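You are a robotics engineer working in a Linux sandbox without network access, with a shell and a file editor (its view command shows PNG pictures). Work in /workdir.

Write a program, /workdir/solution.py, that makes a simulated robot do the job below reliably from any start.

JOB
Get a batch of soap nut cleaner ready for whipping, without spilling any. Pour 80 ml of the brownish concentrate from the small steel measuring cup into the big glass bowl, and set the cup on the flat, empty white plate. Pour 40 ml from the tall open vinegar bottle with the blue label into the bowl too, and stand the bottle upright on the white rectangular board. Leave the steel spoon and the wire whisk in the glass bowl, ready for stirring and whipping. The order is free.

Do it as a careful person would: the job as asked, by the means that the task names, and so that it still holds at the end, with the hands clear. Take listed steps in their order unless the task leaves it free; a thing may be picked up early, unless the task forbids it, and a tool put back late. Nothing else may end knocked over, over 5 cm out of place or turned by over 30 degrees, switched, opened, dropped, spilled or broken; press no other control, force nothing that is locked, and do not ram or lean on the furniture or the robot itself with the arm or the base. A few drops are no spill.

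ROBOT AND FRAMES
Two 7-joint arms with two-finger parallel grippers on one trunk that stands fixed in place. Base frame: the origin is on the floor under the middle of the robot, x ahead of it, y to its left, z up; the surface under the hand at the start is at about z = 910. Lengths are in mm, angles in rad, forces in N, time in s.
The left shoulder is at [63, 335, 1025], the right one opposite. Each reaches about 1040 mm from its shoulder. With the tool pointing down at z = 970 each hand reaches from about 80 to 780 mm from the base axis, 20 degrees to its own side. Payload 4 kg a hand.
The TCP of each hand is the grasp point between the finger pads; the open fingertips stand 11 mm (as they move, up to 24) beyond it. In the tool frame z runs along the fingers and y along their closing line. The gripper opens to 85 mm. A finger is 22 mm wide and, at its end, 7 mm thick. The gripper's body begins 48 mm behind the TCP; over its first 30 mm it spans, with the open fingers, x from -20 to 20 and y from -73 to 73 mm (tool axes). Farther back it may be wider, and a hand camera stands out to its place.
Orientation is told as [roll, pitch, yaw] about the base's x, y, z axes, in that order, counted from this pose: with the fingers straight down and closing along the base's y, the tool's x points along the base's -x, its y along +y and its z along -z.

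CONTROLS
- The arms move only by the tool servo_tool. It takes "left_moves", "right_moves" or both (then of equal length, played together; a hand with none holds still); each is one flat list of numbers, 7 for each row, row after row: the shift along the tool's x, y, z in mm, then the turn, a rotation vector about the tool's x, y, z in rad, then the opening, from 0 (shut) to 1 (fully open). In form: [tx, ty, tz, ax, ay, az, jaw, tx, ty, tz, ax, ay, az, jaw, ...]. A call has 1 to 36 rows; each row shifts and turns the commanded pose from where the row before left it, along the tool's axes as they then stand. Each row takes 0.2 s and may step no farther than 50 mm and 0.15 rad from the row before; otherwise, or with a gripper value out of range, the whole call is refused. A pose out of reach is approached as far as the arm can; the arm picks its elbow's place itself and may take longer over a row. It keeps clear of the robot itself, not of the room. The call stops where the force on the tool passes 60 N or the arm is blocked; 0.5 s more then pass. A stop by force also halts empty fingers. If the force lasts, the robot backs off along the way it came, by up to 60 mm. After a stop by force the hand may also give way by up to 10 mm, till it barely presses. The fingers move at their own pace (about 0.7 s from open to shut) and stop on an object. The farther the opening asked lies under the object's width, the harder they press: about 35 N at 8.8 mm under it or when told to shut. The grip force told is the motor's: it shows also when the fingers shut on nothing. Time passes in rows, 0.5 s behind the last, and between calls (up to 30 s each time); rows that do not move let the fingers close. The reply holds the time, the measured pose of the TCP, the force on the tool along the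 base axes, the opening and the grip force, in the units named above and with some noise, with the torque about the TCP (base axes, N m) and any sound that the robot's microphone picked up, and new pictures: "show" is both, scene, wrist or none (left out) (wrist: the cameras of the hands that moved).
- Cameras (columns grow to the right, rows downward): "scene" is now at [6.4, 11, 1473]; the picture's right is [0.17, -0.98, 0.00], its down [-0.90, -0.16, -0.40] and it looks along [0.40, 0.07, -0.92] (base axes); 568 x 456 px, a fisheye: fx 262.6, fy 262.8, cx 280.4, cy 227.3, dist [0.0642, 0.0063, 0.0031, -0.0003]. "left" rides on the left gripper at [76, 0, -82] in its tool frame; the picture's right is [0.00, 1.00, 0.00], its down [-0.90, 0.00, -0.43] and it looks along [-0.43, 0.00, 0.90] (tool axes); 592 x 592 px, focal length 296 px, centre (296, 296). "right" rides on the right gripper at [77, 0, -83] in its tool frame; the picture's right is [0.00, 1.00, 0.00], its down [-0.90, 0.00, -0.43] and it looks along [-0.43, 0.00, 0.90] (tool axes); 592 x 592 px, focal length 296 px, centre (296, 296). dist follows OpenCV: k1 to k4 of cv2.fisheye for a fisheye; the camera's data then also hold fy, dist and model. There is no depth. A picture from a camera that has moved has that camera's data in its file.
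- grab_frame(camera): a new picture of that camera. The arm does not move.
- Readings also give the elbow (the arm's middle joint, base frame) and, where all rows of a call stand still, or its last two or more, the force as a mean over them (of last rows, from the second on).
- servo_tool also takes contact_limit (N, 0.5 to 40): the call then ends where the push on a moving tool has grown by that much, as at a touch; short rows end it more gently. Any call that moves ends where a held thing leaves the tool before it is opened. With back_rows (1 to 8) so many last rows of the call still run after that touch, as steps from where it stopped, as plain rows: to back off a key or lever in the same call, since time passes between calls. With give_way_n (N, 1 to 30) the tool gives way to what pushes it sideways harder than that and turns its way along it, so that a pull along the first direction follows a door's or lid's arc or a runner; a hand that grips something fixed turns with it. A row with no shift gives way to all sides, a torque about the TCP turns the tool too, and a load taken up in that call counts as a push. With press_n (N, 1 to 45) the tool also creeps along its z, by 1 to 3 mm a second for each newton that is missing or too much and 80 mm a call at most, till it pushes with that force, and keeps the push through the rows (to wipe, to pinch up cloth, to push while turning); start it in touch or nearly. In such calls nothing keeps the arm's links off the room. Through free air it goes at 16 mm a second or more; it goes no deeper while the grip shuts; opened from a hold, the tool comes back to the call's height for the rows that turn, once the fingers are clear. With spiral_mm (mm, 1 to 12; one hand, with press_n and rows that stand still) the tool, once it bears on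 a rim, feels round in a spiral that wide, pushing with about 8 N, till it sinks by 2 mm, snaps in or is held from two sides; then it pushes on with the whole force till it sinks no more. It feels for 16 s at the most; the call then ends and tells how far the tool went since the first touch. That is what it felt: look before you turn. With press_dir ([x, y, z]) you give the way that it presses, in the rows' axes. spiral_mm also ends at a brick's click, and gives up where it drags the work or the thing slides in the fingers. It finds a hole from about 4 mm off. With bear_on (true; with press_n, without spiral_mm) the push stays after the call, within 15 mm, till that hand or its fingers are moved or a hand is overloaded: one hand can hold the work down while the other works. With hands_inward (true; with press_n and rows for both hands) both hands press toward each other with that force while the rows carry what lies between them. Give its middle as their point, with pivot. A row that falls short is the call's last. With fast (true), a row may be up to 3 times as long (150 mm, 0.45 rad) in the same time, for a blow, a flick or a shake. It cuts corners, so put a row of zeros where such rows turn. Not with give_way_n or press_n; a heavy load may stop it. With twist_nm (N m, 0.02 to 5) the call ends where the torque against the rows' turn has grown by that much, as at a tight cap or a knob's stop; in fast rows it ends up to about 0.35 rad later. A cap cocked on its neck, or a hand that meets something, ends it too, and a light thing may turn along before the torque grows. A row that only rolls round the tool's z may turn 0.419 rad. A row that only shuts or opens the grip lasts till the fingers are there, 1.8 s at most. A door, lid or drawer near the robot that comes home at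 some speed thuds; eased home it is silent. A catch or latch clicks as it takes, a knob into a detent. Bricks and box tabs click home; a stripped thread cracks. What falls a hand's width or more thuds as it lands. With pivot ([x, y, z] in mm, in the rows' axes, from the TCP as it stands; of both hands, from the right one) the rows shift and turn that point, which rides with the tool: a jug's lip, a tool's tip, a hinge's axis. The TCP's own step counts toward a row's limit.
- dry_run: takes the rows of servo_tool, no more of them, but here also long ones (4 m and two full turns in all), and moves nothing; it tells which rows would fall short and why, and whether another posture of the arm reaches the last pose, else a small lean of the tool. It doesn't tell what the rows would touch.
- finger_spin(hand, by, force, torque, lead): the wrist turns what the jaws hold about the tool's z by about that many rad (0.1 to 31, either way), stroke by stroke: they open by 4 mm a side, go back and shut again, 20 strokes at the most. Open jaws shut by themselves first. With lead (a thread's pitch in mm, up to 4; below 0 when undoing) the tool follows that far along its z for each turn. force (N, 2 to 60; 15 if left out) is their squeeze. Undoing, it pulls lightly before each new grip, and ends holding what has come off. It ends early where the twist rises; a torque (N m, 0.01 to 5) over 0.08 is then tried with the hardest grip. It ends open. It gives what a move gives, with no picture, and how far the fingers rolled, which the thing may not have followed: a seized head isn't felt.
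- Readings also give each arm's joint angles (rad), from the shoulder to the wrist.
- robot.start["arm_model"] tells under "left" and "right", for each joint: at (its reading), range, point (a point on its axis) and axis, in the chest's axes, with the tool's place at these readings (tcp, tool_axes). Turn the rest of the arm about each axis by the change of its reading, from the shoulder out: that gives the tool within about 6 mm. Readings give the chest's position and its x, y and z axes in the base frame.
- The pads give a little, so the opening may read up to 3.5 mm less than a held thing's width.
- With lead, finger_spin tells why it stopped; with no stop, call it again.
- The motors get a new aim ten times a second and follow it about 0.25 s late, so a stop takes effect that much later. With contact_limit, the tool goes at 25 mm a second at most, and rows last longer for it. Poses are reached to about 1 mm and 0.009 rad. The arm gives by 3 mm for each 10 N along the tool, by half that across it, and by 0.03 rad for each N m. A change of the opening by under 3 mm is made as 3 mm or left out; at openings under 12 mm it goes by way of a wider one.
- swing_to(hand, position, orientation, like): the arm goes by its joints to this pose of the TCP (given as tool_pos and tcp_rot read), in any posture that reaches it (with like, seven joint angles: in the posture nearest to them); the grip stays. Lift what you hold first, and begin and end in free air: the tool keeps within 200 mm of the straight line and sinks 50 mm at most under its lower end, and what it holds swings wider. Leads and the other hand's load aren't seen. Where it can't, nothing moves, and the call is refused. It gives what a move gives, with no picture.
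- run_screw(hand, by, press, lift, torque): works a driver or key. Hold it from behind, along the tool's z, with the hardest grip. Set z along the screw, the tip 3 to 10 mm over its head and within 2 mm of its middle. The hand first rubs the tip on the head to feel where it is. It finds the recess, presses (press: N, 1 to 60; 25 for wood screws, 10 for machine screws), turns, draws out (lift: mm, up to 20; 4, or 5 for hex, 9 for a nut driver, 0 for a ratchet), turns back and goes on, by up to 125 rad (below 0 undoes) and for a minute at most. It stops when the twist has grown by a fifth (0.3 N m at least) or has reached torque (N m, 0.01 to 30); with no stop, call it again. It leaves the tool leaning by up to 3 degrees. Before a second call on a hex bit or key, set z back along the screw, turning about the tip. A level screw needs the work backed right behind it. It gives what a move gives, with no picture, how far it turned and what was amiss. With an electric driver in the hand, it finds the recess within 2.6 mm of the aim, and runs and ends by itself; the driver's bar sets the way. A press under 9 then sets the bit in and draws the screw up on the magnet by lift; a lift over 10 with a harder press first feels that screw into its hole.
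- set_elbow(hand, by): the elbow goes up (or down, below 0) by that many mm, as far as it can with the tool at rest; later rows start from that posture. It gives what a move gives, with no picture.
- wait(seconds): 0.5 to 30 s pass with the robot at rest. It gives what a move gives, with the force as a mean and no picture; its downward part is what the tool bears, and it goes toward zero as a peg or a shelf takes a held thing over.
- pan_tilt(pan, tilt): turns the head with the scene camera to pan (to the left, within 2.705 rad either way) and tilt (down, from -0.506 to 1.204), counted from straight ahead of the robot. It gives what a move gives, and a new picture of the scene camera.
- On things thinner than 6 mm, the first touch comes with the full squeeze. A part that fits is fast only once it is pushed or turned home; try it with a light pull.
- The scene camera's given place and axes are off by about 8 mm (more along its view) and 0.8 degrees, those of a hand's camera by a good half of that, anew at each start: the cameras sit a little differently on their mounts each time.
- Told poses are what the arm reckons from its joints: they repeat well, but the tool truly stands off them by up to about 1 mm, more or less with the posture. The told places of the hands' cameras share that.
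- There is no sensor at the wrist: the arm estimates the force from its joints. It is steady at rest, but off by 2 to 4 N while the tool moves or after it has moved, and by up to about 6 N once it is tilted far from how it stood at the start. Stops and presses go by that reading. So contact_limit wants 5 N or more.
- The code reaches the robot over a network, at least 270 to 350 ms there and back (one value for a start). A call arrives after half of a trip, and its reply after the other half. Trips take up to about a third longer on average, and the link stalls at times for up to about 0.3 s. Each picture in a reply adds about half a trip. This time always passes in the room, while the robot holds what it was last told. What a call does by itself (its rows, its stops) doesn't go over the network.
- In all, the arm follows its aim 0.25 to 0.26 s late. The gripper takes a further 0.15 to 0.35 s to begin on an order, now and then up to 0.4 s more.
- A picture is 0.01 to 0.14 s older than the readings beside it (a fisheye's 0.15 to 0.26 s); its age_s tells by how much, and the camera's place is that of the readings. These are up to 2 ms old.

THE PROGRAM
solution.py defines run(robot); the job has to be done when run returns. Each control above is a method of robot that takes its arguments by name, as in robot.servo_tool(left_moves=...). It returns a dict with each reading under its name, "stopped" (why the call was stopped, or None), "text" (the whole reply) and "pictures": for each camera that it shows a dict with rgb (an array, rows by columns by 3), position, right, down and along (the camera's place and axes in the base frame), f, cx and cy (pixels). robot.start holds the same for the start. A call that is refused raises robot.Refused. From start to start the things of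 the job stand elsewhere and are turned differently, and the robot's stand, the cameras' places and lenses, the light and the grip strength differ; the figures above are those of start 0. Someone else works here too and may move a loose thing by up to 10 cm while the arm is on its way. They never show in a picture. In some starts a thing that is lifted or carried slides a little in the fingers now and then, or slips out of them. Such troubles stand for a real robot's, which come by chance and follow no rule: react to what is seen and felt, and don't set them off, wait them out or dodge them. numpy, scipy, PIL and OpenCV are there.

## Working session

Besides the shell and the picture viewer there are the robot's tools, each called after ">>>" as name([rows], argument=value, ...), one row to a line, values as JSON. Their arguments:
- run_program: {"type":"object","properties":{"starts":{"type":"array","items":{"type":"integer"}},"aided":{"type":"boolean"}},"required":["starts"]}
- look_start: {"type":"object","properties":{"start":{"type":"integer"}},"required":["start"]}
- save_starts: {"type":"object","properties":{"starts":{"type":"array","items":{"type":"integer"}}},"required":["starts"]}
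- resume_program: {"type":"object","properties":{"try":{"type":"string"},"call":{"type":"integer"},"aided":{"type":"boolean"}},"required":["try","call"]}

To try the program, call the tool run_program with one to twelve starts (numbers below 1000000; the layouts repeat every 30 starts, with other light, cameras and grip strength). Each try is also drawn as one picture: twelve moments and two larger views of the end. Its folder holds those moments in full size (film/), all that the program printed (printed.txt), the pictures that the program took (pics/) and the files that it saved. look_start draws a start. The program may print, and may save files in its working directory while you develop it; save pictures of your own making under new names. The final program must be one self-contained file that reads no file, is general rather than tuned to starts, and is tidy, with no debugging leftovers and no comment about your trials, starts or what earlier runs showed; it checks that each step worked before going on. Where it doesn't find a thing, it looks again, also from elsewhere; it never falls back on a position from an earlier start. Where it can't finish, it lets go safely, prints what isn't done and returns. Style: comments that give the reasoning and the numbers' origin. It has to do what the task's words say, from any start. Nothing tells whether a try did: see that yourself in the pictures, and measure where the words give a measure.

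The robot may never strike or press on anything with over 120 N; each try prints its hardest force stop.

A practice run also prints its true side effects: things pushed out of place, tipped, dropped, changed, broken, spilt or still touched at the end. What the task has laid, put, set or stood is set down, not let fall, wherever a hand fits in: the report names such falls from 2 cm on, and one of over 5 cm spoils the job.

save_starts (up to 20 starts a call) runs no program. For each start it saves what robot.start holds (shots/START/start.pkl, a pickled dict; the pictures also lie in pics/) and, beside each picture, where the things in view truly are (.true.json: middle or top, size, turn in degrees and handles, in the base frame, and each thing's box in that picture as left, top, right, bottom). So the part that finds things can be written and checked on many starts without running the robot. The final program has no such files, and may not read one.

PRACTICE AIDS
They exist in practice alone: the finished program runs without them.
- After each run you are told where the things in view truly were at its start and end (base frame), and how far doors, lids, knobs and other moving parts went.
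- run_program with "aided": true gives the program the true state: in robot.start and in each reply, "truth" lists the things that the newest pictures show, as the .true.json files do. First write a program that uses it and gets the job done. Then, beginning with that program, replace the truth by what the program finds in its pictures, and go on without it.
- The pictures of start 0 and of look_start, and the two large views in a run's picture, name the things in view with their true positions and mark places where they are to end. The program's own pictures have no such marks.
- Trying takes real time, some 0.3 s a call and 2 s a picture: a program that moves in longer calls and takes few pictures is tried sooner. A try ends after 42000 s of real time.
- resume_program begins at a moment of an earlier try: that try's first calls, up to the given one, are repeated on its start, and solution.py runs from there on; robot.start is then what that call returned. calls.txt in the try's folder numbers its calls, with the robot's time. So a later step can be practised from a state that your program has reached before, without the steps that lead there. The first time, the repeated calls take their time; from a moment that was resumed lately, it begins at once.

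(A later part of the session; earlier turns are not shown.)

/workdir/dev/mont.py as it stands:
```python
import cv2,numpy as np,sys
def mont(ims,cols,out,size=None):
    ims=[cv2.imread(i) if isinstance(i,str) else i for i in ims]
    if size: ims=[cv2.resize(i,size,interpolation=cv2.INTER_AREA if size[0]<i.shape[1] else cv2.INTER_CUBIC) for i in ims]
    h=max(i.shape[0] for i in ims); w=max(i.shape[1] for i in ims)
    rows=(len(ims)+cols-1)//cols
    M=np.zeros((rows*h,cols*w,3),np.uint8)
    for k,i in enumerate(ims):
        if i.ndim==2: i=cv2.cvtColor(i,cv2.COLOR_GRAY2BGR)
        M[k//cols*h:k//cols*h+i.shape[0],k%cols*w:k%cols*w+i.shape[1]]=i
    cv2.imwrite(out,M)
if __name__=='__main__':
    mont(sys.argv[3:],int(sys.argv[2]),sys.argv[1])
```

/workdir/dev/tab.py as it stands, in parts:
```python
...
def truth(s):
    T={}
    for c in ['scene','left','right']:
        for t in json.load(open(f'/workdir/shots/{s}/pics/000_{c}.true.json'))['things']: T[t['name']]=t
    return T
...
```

View /workdir/v/a.png

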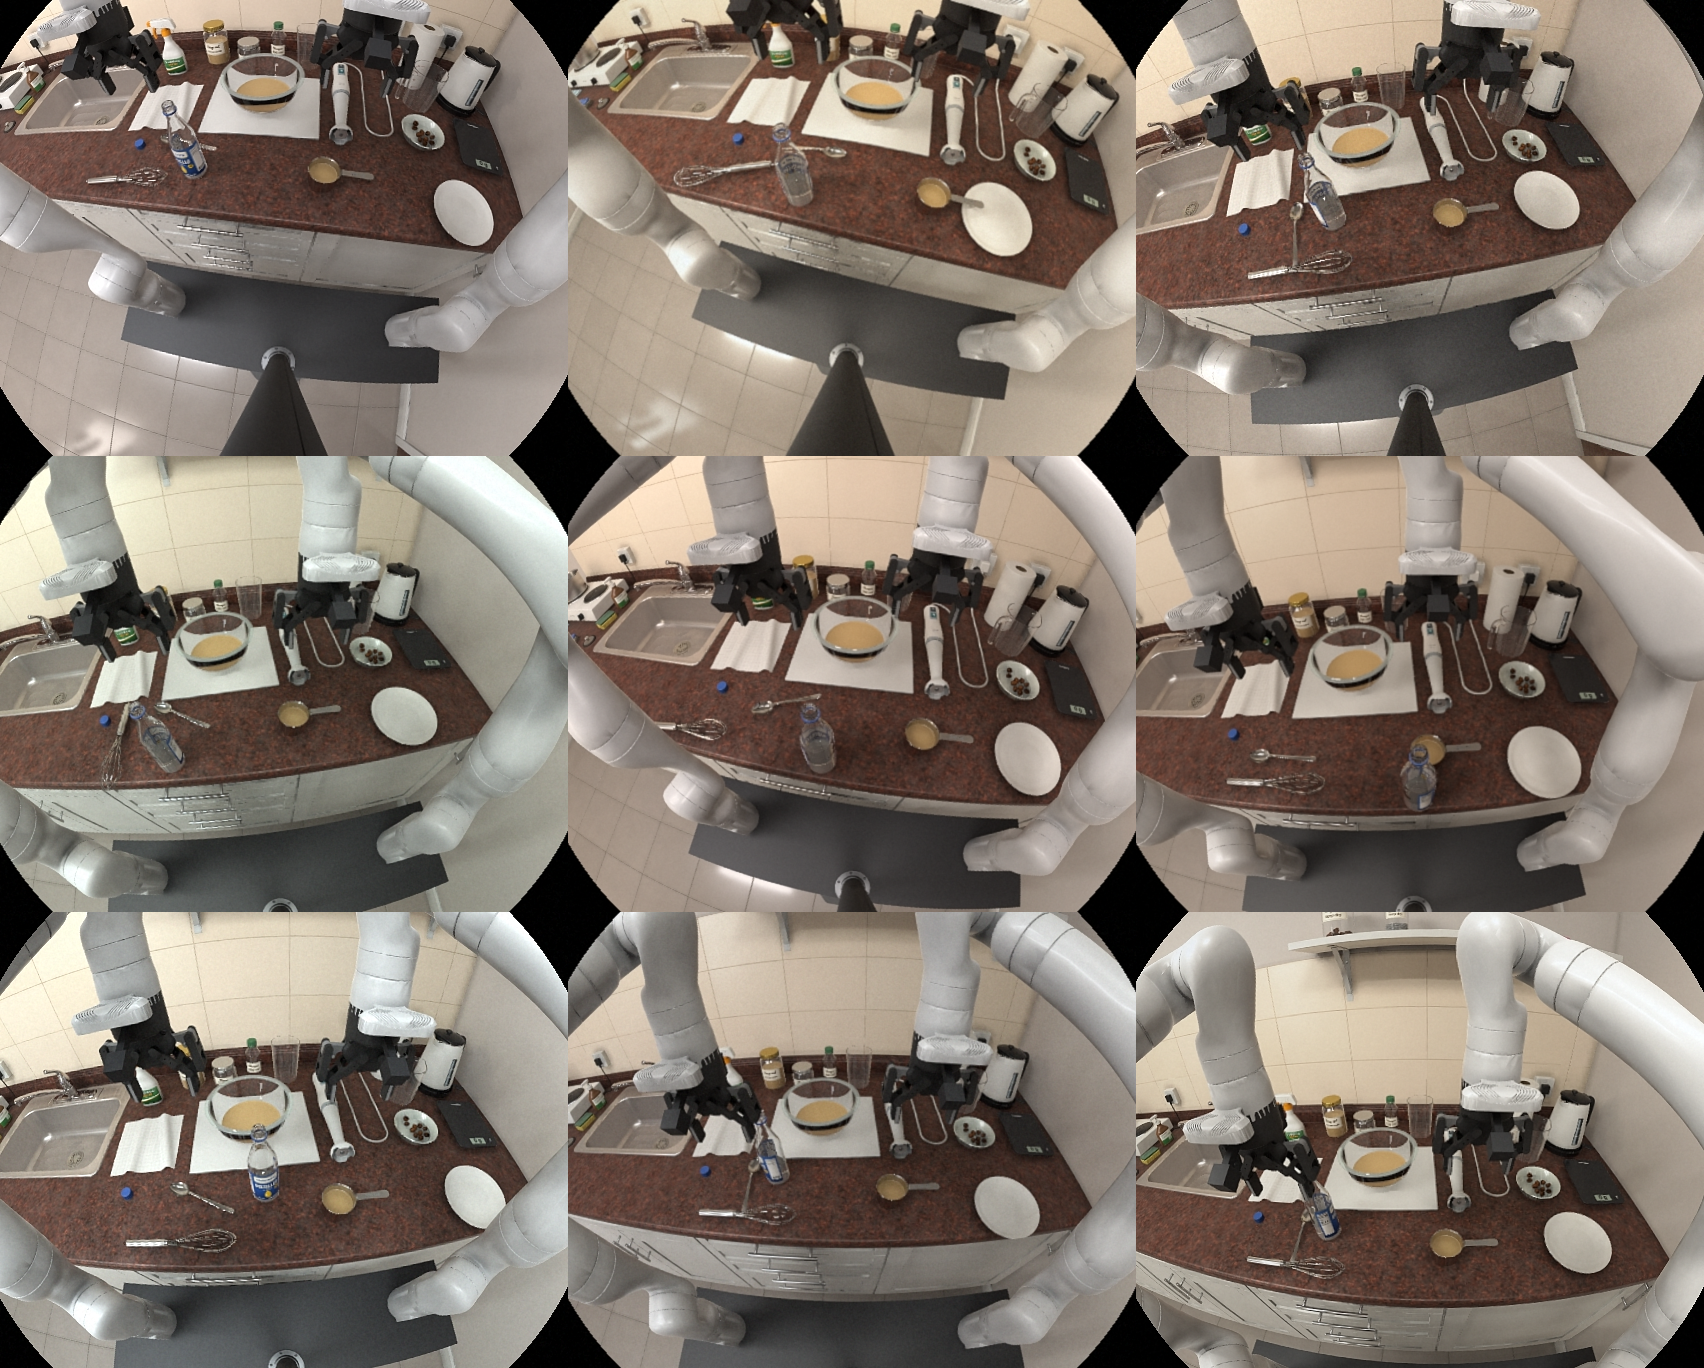

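View /workdir/v/b.png

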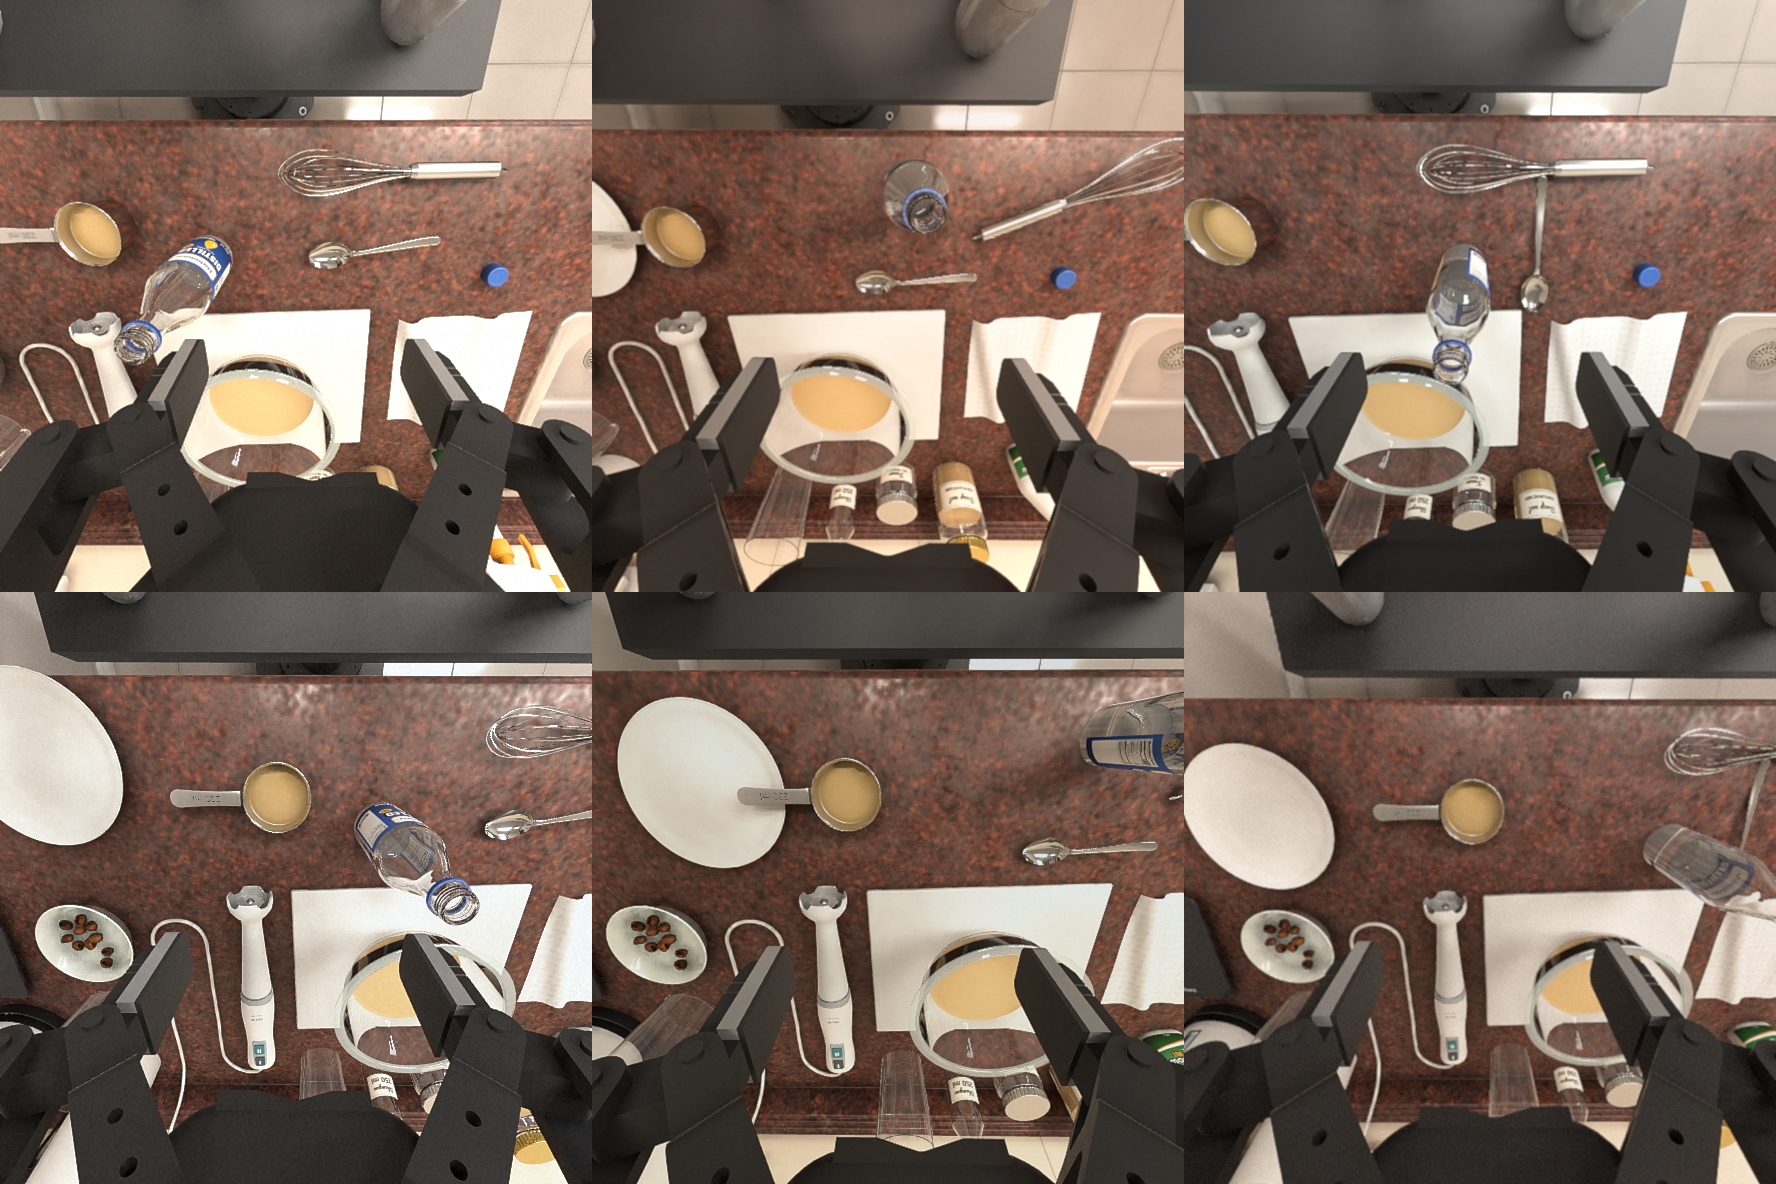

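```bash
cd /workdir; cat > dev/base.py <<'E'
import numpy as np, cv2, pickle, json
from scipy.spatial.transform import Rotation as Rot
R0=np.diag([-1.,1.,-1.])
def unit(v): v=np.asarray(v,float); return v/np.linalg.norm(v)
def rv(v): return Rot.from_rotvec(np.asarray(v,float)).as_matrix()
def frame(z,x):
    z=unit(z); x=np.asarray(x,float); x=unit(x-z*(x@z)); return np.column_stack([x,np.cross(z,x),z])
def aim(az,dip,camup=True):
    """tool z heading az, dipping by dip (deg); camera on top if camup"""
    az,dip=np.radians([az,dip]); h=np.array([np.cos(az),np.sin(az),0]); u=np.array([0,0,1.])
    z=h*np.cos(dip)-u*np.sin(dip); x=h*np.sin(dip)+u*np.cos(dip)
    return frame(z,x if camup else -x)
class Rig:
    def __init__(s,robot):
        s.r=robot; s.last=robot.start; s.jaw={h:(1. if robot.start[h+'_gripper_force']<3 else 0.) for h in('left','right')}; s.n=0; s.truth={}
        s.note(robot.start)
    def note(s,rep):
        if 'left_tool_pos' in rep: s.last=rep
        t=rep.get('truth')
        if t:
            if isinstance(t,dict): t=t.get('things',[])
            for k in t: s.truth[k['name']]=k
        if rep.get('stopped'): print('STOPPED',rep['stopped'])
        return rep
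    def pose(s,h):
        return np.array(s.last[h+'_tool_pos'],float), Rot.from_euler('xyz',s.last[h+'_tcp_rot']).as_matrix()@R0
    def rows(s,h,way,step=40,turn=.12,jaw=None):
        p,R=s.pose(h); rows=[]; jaw=s.jaw[h] if jaw is None else jaw
        for q,Q in way:
            q=p if q is None else np.asarray(q,float); Q=R if Q is None else Q
            w=Rot.from_matrix(R.T@Q).as_rotvec()
            n=max(1,int(np.ceil(max(np.linalg.norm(q-p)/step,np.linalg.norm(w)/turn))))
            for i in range(n):
                Ri=R@rv(w*i/n); rows.append([*(Ri.T@(q-p)/n),*(w/n),jaw])
            p,R=q,Q
        return rows
    def play(s,h,rows,**kw):
        for i in range(0,len(rows),36):
            rep=s.note(s.r.servo_tool(**{h+'_moves':[float(v) for r in rows[i:i+36] for v in r]},**kw))
            if rep['stopped']: break
        return rep
    def go(s,h,p=None,R=None,step=40,turn=.12,**kw):
        rep=s.play(h,s.rows(h,[(p,R)],step,turn),**kw)
        q,Q=s.pose(h)
        e=0 if p is None else np.linalg.norm(q-p); a=0 if R is None else Rot.from_matrix(Q.T@R).magnitude()
        print(f'go {h} {np.round(q)} err {e:.1f} {a:.3f} q',s.last[h+'_joint angles'],'F',s.last[h+'_contact_force'])
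        return rep
    def swing(s,h,p,R,like=None):
        kw={} if like is None else {'like':[float(v) for v in like]}
        rep=s.note(s.r.swing_to(hand=h,position=[float(v) for v in p],orientation=[float(v) for v in Rot.from_matrix(R@R0).as_euler('xyz')],**kw))
        print('swing',h,s.pose(h)[0],s.last[h+'_joint angles']); return rep
    def grip(s,h,jaw):
        s.jaw[h]=jaw; rep=s.play(h,[[0,0,0,0,0,0,jaw]]*3)
        print('grip',h,rep[h+'_finger_gap'],rep[h+'_gripper_force']); return rep
    def snap(s,c,tag=''):
        rep=s.note(s.r.grab_frame(camera=c)); p=dict(rep['pictures'][c])
        p['state']={k:v for k,v in s.last.items() if k not in('pictures','text','truth')}; p['truth']=dict(s.truth)
        pickle.dump(p,open(f's{s.n:02d}_{c}_{tag}.pkl','wb')); s.n+=1
        return p
E
cat > dev/e1.py <<'E'
def run(robot):
    g=Rig(robot)
    print(robot.start.keys()); print(robot.start.get('truth'))
    T=g.truth
    cup=np.array(T['measuring cup']['centre']); bot=np.array(T['vinegar bottle']['centre']); bowl=np.array(T['glass bowl']['centre'])
    rep=g.note(robot.wait(seconds=1)); print(rep['text'])
    for i in range(4):
        rep=g.note(robot.wait(seconds=2)); print(rep['right_contact_force'],rep['right_torque'])
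    Rd=rv([0,np.radians(25.5),0])@R0
    def camat(h,c,R): return g.go(h,np.array(c)-R@[77,0,-83],R)
    rep=camat('right',[cup[0],cup[1],1150],Rd); print(rep['text']); g.snap('right','cup')
    rep=robot.grab_frame(camera='scene'); print(rep.keys(),rep['text'])
    camat('right',[cup[0],cup[1],1330],Rd); g.snap('right','cuphigh')
    camat('left',[bowl[0]-80,bowl[1],1300],R0); g.snap('left','bowl')
    camat('left',[bowl[0],bowl[1],1280],Rd); g.snap('left','bowl')
    camat('left',[340,300,1330],Rd); g.snap('left','tools')
    camat('left',[340,300,1130],Rd); g.snap('left','tools')
    g.go('left',[340,400,1250],R0)
    g.go('right',[390,-200,1200],aim(90,90))
    g.go('right',[390,-130,1000],aim(75,20)); g.snap('right','bottle'); g.snap('scene')
    g.go('right',[390,-80,980],aim(75,10)); g.snap('right','bottle')
E
cat dev/base.py dev/e1.py > solution.py
```

```text
(no output)
```

>>> run_program(starts=[0], aided=true)

```text
start 0: the program ran to its end; ended at 44 s after 25 calls; force stops 0; side effects: spilled 2 ml, and the words allow no drop; measuring cup is still touched; measuring cup doesn't lie flat; something was spilt; picture: runs/004_start0/film.png
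truly, at the start (base frame, mm): measuring cup middle [350.0, -142.0, 936.0], turned -90.0 degrees; glass bowl middle [635.0, 100.0, 970.0], turned -90.0 degrees; side plate middle [317.0, -391.0, 920.0], turned -108.0 degrees; vinegar bottle middle [393.0, 34.0, 1026.0], turned -117.0 degrees; white board middle [635.0, 100.0, 914.0], turned -88.0 degrees; spoon middle [381.0, 269.0, 919.0], turned -83.0 degrees; whisk middle [280.0, 280.0, 937.0], turned -90.0 degrees; whipping disc middle [497.0, -143.0, 942.0], turned to -0.0 degrees (shut 0.0, open 360.0); blender foot middle [574.0, -143.0, 941.0], turned -90.0 degrees; lid middle [420.0, 450.0, 919.0], turned -90.0 degrees
truly, at the end (base frame, mm): measuring cup middle [350.0, -118.0, 932.0], turned -92.0 degrees; glass bowl middle [635.0, 100.0, 970.0], turned -90.0 degrees; side plate middle [317.0, -391.0, 920.0], turned -108.0 degrees; vinegar bottle middle [393.0, 34.0, 1026.0], turned -117.0 degrees; white board middle [635.0, 100.0, 914.0], turned -88.0 degrees; spoon middle [381.0, 269.0, 919.0], turned -83.0 degrees; whisk middle [280.0, 280.0, 937.0], turned -90.0 degrees; whipping disc middle [497.0, -143.0, 942.0], turned to -0.0 degrees (shut 0.0, open 360.0); blender foot middle [574.0, -143.0, 941.0], turned -90.0 degrees; lid middle [420.0, 450.0, 919.0], turned -90.0 degrees; top drawer middle [536.0, 195.0, 777.0], slid to 0.0 (shut 0.0, open 635.0); soap nut middle [541.0, -415.0, 923.0], turned -90.0 degrees; stick blender middle [766.0, -144.0, 938.0], turned -90.0 degrees; soap nut middle [575.0, -400.0, 923.0], turned -90.0 degrees; soap nut dish middle [580.0, -410.0, 925.0], turned -90.0 degrees; soap nut middle [626.0, -398.0, 923.0], turned -90.0 degrees
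truly, parts that move: whipping disc turns from 0 (shut) to 360 (open) degrees: -0 at the start, -0 to -0 on the way, -0 at the end; top drawer slides from 0 (shut) to 635 (open) mm: 0 at the start, 0 to 0 on the way, 0 at the end
: [0.0, 0.0, 0.01]
right_torque: [-0.01, 0.01, 0.0]
right_finger_gap: 85.3
right_gripper_force: 0.0
right_joint angles: [0.663, 0.25, -0.035, 0.969, 0.009, 1.922, 2.449]
right_elbow: [145.1, -270.0, 1432.9]
chest position: [-0.1, -0.2, 1024.8]
chest axes: [[1.0, 0.0, 0.0], [0.0, 1.0, 0.0], [0.0, 0.0, 1.0]]
head pan, tilt: [0.175, 1.155]
[0.1, 0.0, 0.1] [-0.01, 0.01, 0.0]
[0.0, 0.3, 0.0] [-0.04, -0.01, 0.0]
[0.0, 0.0, 0.1] [0.0, 0.0, 0.0]
[-0.2, 0.1, 0.0] [-0.01, -0.03, 0.01]
go right [ 383. -142. 1042.] err 1.0 0.005 q [0.391, 0.464, 0.01, 1.363, -0.173, 1.726, 2.768] F [1.8, 0.3, 1.7]
t: 15.2
left_tool_pos: [339.6, 161.6, 1231.3]
left_tcp_rot: [0.0, 0.0, 0.0]
left_contact_force: [-1.8, 0.2, 0.0]
left_torque: [-0.09, -0.16, 0.03]
left_finger_gap: 85.3
left_gripper_force: 0.0
left_joint angles: [0.489, 0.065, -0.054, 1.196, 0.003, 1.88, 2.599]
left_elbow: [86.1, 322.1, 1445.2]
right_tool_pos: [382.8, -142.1, 1041.8]
right_tcp_rot: [0.005, 0.445, 0.0]
right_contact_force: [1.8, 0.3, 1.7]
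right_torque: [-0.02, 0.02, 0.07]
right_finger_gap: 85.3
right_gripper_force: 0.0
right_joint angles: [0.391, 0.464, 0.01, 1.363, -0.173, 1.726, 2.768]
right_elbow: [235.8, -262.9, 1401.1]
right joints allow a turn about the tool's z of: [6.283, -0.349]
chest position: [-0.1, -0.2, 1024.8]
chest axes: [[1.0, 0.0, 0.0], [0.0, 1.0, 0.0], [0.0, 0.0, 1.0]]
head pan, tilt: [0.175, 1.155]
dict_keys(['stopped', 'text', 'taken', 'truth', 'pictures']) taken
go right [ 384. -142. 1153.] err 68.8 0.004 q [0.159, 0.48, -0.433, 1.026, -0.051, 2.047, 2.539] F [0.8, -1.3, 0.0]
go left [ 514.  126. 1222.] err 121.0 0.002 q [0.412, 0.555, -0.028, 0.524, 0.016, 2.065, 2.714] F [-2.1, 0.2, 0.0]
go left [ 516.  125. 1220.] err 162.2 0.445 q [0.412, 0.557, -0.028, 0.527, 0.017, 2.058, 2.714] F [-2.5, -0.9, 0.6]
go left [ 501.  144. 1220.] err 201.9 0.412 q [0.34, 0.513, -0.122, 0.611, 0.044, 2.047, 2.714] F [-0.5, -0.3, 0.5]
go left [ 373.  299. 1022.] err 1.2 0.004 q [-0.021, 0.384, -0.122, 1.564, 0.0, 1.642, 3.037] F [-1.3, -1.2, -0.1]
go left [ 340.  399. 1251.] err 1.3 0.005 q [-1.518, 0.258, -1.721, 1.183, 0.281, 1.976, 3.049] F [-2.1, -0.9, -1.1]
go right [ 390. -200. 1200.] err 0.7 0.005 q [0.218, 0.117, -0.187, 1.243, 0.024, 1.782, 1.176] F [0.9, -0.1, -1.0]
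go right [ 390. -129. 1001.] err 1.0 0.010 q [-0.445, 0.442, -0.175, 2.414, -1.419, 1.175, 2.813] F [0.0, 0.6, -1.0]
go right [390. -80. 980.] err 0.3 0.010 q [-0.99, 1.518, -1.506, 2.464, -0.527, -0.185, 2.103] F [-2.8, -1.1, -0.7]
```

```bash
cd /workdir; ls runs/004_start0 runs/004_start0/*/; head -c 3000 runs/004_start0/printed.txt; cut -c1-200 runs/004_start0/calls.txt
```

```text
runs/004_start0:
calls.txt
film
film.png
pics
printed.txt
s00_right_cup.pkl
s01_right_cuphigh.pkl
s02_left_bowl.pkl
s03_left_bowl.pkl
s04_left_tools.pkl
s05_left_tools.pkl
s06_right_bottle.pkl
s07_scene_.pkl
s08_right_bottle.pkl
solution.py

runs/004_start0/film/:
00_0s.png
01_7s.png
02_13s.png
03_13s.png
04_16s.png
05_21s.png
06_27s.png
07_34s.png
08_38s.png
09_38s.png
10_43s.png
11_44s.png

runs/004_start0/pics/:
000_left.json
000_left.png
000_right.json
000_right.png
000_scene.json
000_scene.png
009_right.json
009_right.png
010_scene.json
010_scene.png
012_right.json
012_right.png
014_left.json
014_left.png
017_left.json
017_left.png
019_left.json
019_left.png
022_left.json
022_left.png
027_right.json
027_right.png
028_scene.json
028_scene.png
031_right.json
031_right.png
dict_keys(['stopped', 'text', 't', 'left_tool_pos', 'left_tcp_rot', 'left_contact_force', 'left_torque', 'left_finger_gap', 'left_gripper_force', 'left_joint angles', 'left_elbow', 'right_tool_pos', 'right_tcp_rot', 'right_contact_force', 'right_torque', 'right_finger_gap', 'right_gripper_force', 'right_joint angles', 'right_elbow', 'chest position', 'chest axes', 'head pan, tilt', 'truth', 'pictures', 'arm_model'])
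[{'name': 'measuring cup', 'centre': [350.0, -142.0, 936.0], 'size': [165.0, 78.0, 52.0], 'yaw': -90.0, 'tilt': 0, 'foot_top_z': [910.0, 962.0], 'handles': [[350.0, -191.0, 960.0]]}, {'name': 'glass bowl', 'centre': [635.0, 100.0, 970.0], 'size': [248.0, 248.0, 105.0], 'yaw': -90.0, 'tilt': 0, 'foot_top_z': [918.0, 1023.0]}, {'name': 'side plate', 'centre': [317.0, -391.0, 920.0], 'size': [200.0, 197.0, 20.0], 'yaw': -108.0, 'tilt': 0, 'foot_top_z': [910.0, 930.0]}, {'name': 'vinegar bottle', 'centre': [393.0, 34.0, 1026.0], 'size': [66.0, 66.0, 233.0], 'yaw': -117.0, 'tilt': 0, 'foot_top_z': [910.0, 1143.0]}, {'name': 'white board', 'centre': [635.0, 100.0, 914.0], 'size': [360.0, 300.0, 8.0], 'yaw': -88.0, 'tilt': 0, 'foot_top_z': [910.0, 918.0]}, {'name': 'spoon', 'centre': [381.0, 269.0, 919.0], 'size': [189.0, 39.0, 18.0], 'yaw': -83.0, 'tilt': 0, 'foot_top_z': [910.0, 928.0], 'handles': [[378.0, 295.0, 918.0]]}, {'name': 'whisk', 'centre': [280.0, 280.0, 937.0], 'size': [289.0, 56.0, 53.0], 'yaw': -90.0, 'tilt': 0, 'foot_top_z': [910.0, 963.0], 'handles': [[278.0, 360.0, 924.0]]}, {'name': 'whipping disc', 'centre': [497.0, -143.0, 942.0], 'moves': 'turns', 'axis': [1.0, 0.0, -0.02], 'pivot': [486.0, -143.0, 942.0], 'now': -0.0, 'shut_open': [0.0, 360.0]}, {'name': 'blender foot', 'centre': [574.0, -143.0, 941.0], 'size': [65.0, 65.0, 178.0], 'yaw': -90.0, 'tilt': 91, 'foot_top_z': [905.0, 977.0]}, {'name': 'lid', 'centre': [420.0, 450.0, 919.0], 'size': [32.0, 32.0, 18.0], 'yaw': -90.0, 'tilt': 0, 'foot_top_z': [910.0, 928.0]}]
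t: 1.7
left_tool_pos: [339.6, 161.7, 1231.3]
left_tcp_rot: [0.0, 0.0, 0.0]
left_contact_force: [-0.1, -0.4, -0.1]
left_mean force: [-0.08, -0.37, -0.14]
left_torque: [0.05, -0.02, 0.0]
left_finger_gap: 85.3
left_gripper_force: 0.1
left_joint angles: [0.489, 0.065, -0.054, 1.196, 0.003, 1.88, 2.599]
left_elbow: [86.1, 322.1, 1445.2]
right_tool_pos: [368.1, -76.3, 1231.5]
right_tcp_rot: [0.0, 0.0, 0.002]
right_contact_force: [0.0, 0.1, 0.0]
right_mean force: [0.0, 0.0, 0.01]
right_torque: [-0.01, 0.01, 0.0]
right_finger_gap: 85.3
right_gripper_force: 0.0
right_joint angles: [0.663, 0.25, -0.035, 0.969, 0.009, 1.922, 2.449]
right_elbow: [145.1, -270.0, 1432.9]
chest position: [-0.1, -0.2, 1024.8]
chest axes: [[1.0, 0.0, 0.0], [0.0, 1.0, 0.0], [0.0, 0.0, 1.0]]
head pan, tilt: [0.175, 1.155]
[0.1, 0.0, 0.1] [-0.01, 0.01, 0.0]
[0.0, 0.3, 0.0] [-0.04, -0.01, 0.0]
[0.0, 0.0, 0.1] [0.0, 0.0, 0.0]
[-0.2, 0.1, 0.0] [-0.01, -0.03, 0.01]
go right [ 383. -142. 1042.] err 1.0 0.005 q [0.391, 0.464, 0.01, 1.363, -0.173,1 1.7 s wait
2 4.6 s wait
3 7.4 s wait
4 10.3 s wait
5 13.1 s wait
6 15.2 s servo_tool
7 15.5 s grab_frame
8 16.0 s grab_frame
9 18.6 s servo_tool
10 18.9 s grab_frame
11 20.9 s servo_tool
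12 21.2 s grab_frame
13 22.6 s servo_tool
14 22.9 s grab_frame
15 24.2 s servo_tool
16 24.5 s grab_frame
17 27.3 s servo_tool
18 27.6 s grab_frame
19 30.3 s servo_tool
20 34.0 s servo_tool
21 37.1 s servo_tool
22 37.4 s grab_frame
23 38.0 s grab_frame
24 43.2 s servo_tool
25 43.5 s grab_frame
```

View /workdir/runs/004_start0/film.png

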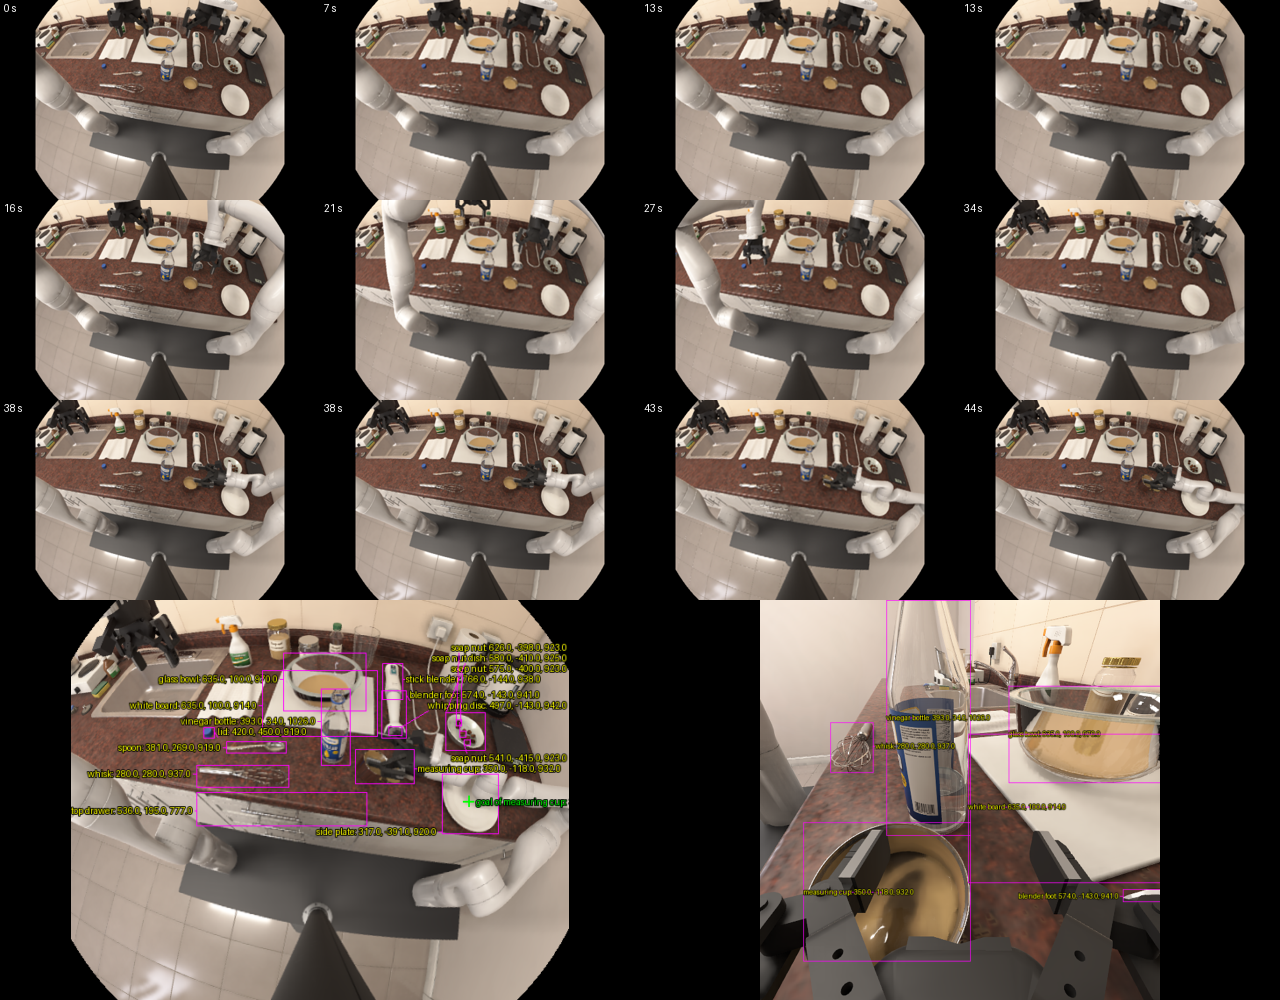

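```bash
cd /workdir; python3 - <<'E'
import sys; sys.path.insert(0,'dev')
from mont import *
d='runs/004_start0/pics/'
mont([d+x+'.png' for x in ['009_right','014_left','022_left','027_right']],2,'v/a.png',(888,888))
E
```

```text
(no output)
```

View /workdir/v/a.png

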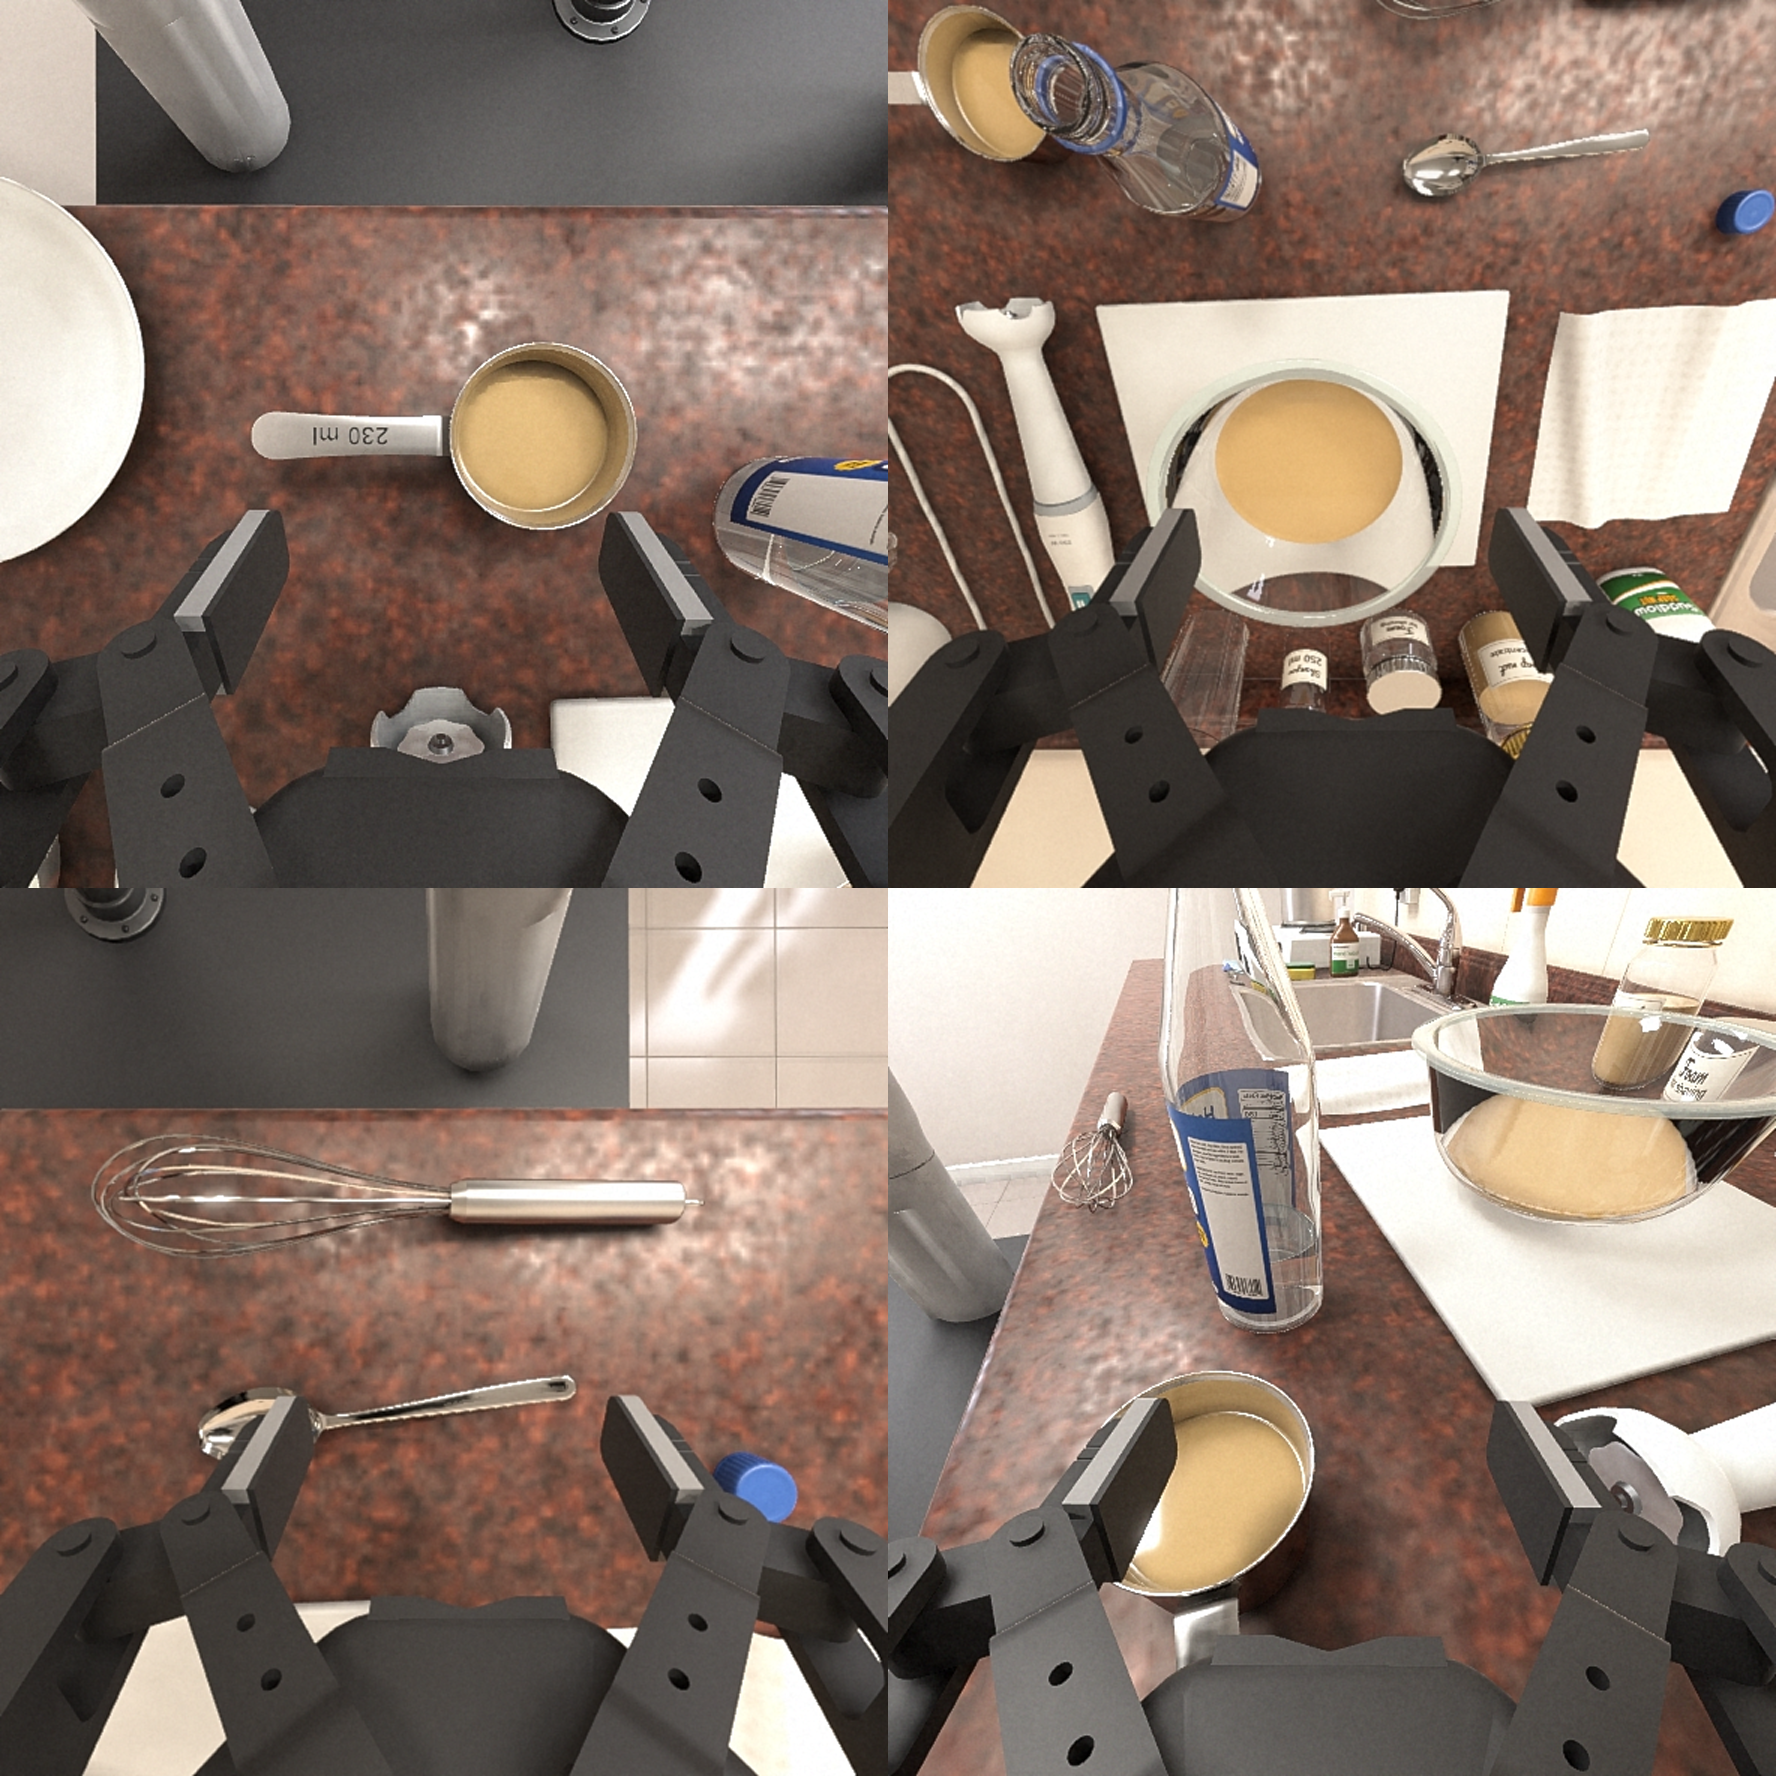

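```bash
cd /workdir; cat > dev/kin.py <<'E'
import sys; sys.path.insert(0,'/workdir/dev')
from base import *
class Kin:
    def __init__(s,start,h):
        m=start['arm_model'][h]; c=np.array(start['chest position'])
        s.at=np.array(m['at']); s.lo,s.hi=np.array(m['range']).T; s.pt=np.array(m['point'])+c; s.ax=np.array([unit(a) for a in m['axis']]); s.tcp=np.array(m['tcp'])+c; s.R=np.array(m['tool_axes']).T
    def fk(s,q):
        R=np.eye(3); t=np.zeros(3); P=[];A=[]
        Rs=Rot.from_rotvec(s.ax*(q-s.at)[:,None]).as_matrix()
        for i in range(7):
            P.append(R@s.pt[i]+t); A.append(R@s.ax[i])
            t=t+R@(s.pt[i]-Rs[i]@s.pt[i]); R=R@Rs[i]
        return R@s.tcp+t,R@s.R,np.array(P),np.array(A)
    def ik(s,p,R,q,it=60):
        q=np.array(q,float)
        for i in range(it):
            pp,RR,P,A=s.fk(q)
            e=np.r_[(p-pp)/300,Rot.from_matrix(R@RR.T).as_rotvec()]
            if np.linalg.norm(e)<1e-3: break
            J=np.vstack([np.cross(A,pp-P).T/300,A.T])
            w=np.clip(np.minimum(q-s.lo,s.hi-q)/.3,.05,1)
            d=w*(J.T@np.linalg.solve((J*w)@J.T+1e-3*np.eye(6),e))
            q=np.clip(q+d*min(1,.3/np.abs(d).max()),s.lo,s.hi)
        return q,np.linalg.norm(e)
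    def path(s,q,way,verbose=True):
        p,R,_,_=s.fk(np.array(q)); worst=0
        for p1,R1 in way:
            p1=np.array(p1,float); w=Rot.from_matrix(R.T@R1).as_rotvec(); n=int(max(np.linalg.norm(p1-p)/40,np.linalg.norm(w)/.12))+1; em=0; mm=9
            for i in range(1,n+1):
                q,e=s.ik(p+(p1-p)*i/n,R@rv(w*i/n),q); em=max(em,e); mm=min(mm,np.minimum(q-s.lo,s.hi-q).min())
            p,R=p1,R1; worst=max(worst,em)
            if verbose:
                P=s.fk(q)[2]; print(np.round(p1),'err %.3f margin %.2f'%(em,mm),np.round(q,2),'elbow',np.round(P[3]),'wrist',np.round(P[5]))
        return q,worst
START=pickle.load(open('/workdir/shots/0/start.pkl','rb'))
KL,KR=Kin(START,'left'),Kin(START,'right')
def camat(c,R): return (np.array(c)-R@[77,0,-83],R)
E
python3 - <<'E'
import sys; sys.path.insert(0,'/workdir/dev')
from kin import *
np.set_printoptions(suppress=True,linewidth=200)
print(KR.fk(np.array([-0.99, 1.518, -1.506, 2.464, -0.527, -0.185, 2.103]))[::2])
print('L')
KL.path(KL.at,[camat([350,420,1380],aim(90,80)),camat([380,380,1380],aim(0,75)),camat([400,150,1380],aim(-60,65)),camat([560,120,1350],aim(0,65)),camat([635,200,1220],aim(-90,50))])
KL.path(KL.at,[camat([300,300,1380],aim(200,80)),camat([380,380,1380],aim(270,75))])
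print('R')
KR.path(KR.at,[camat([370,-100,1380],aim(90,65)),camat([380,-300,1380],aim(0,75)),camat([350,-130,1200],aim(90,55)),([350,-160,960],aim(90,45))])
E
```

```text
(array([389.56101641, -80.46685325, 980.07827089]), array([[  59.9       , -330.2       ,  896.4       ],
       [  55.44409933, -333.14532668, 1024.8       ],
       [ 165.33825547, -512.27719902, 1035.91245965],
       [ 280.75897731, -687.43685297, 1053.31856766],
       [ 301.17528669, -480.14009628, 1042.65090726],
       [ 311.66414306, -375.08575277, 1034.13569731],
       [ 353.8810346 , -215.64157173, 1004.95304488]]))
L
[ 350.  359. 1285.] err 1.652 margin 0.00 [-0.45  0.61 -2.2   0.28  1.12  2.04  3.05] elbow [ 268.  448. 1372.] wrist [ 412.  444. 1651.]
[ 327.  380. 1280.] err 2.491 margin 0.00 [ 0.    0.84 -3.05  0.03  0.19  2.04  3.05] elbow [ 372.  347. 1307.] wrist [ 598.  351. 1525.]
[ 383.  180. 1272.] err 1.494 margin 0.00 [ 3.05  0.11 -3.05  1.32 -0.37  1.68  0.93] elbow [  18.  308. 1443.] wrist [ 309.  353. 1552.]
[ 525.  120. 1242.] err 1.433 margin 0.00 [ 3.05  0.08 -3.05  1.41  0.24  1.46 -0.69] elbow [  27.  309. 1444.] wrist [ 328.  356. 1521.]
[ 635.  206. 1107.] err 1.262 margin 0.00 [ 3.01 -0.68 -3.04  0.91 -0.75  1.69  1.74] elbow [ 326.  346. 1351.] wrist [ 635.  405. 1344.]
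[ 358.  321. 1285.] err 0.296 margin 0.00 [-0.32  0.2  -0.44  0.86  0.01  2.04  2.69] elbow [ 135.  361. 1438.] wrist [ 407.  340. 1595.]
[ 380.  433. 1280.] err 0.290 margin 0.00 [-1.09  0.33 -1.02  0.86  0.02  2.04  1.67] elbow [ 113.  450. 1425.] wrist [ 379.  513. 1579.]
R
[ 370. -135. 1272.] err 0.000 margin 0.10 [ 0.43  0.05  0.25  1.18 -0.45  1.81  1.25] elbow [  81. -327. 1445.] wrist [ 370. -266. 1553.]
[ 327. -300. 1280.] err 0.000 margin 0.26 [ 0.23 -0.22  0.05  1.32  0.06  1.79 -0.16] elbow [ -27. -356. 1436.] wrist [ 247. -300. 1579.]
[ 350. -145. 1088.] err 0.000 margin 0.33 [ 0.66 -0.04  0.62  1.94 -0.62  1.27  1.73] elbow [  54. -343. 1445.] wrist [ 350. -323. 1341.]
[ 350. -160.  960.] err 0.000 margin 0.26 [ 0.42  0.3   0.73  2.27 -1.02  1.24  2.54] elbow [ 180. -284. 1426.] wrist [ 350. -379. 1179.]
```

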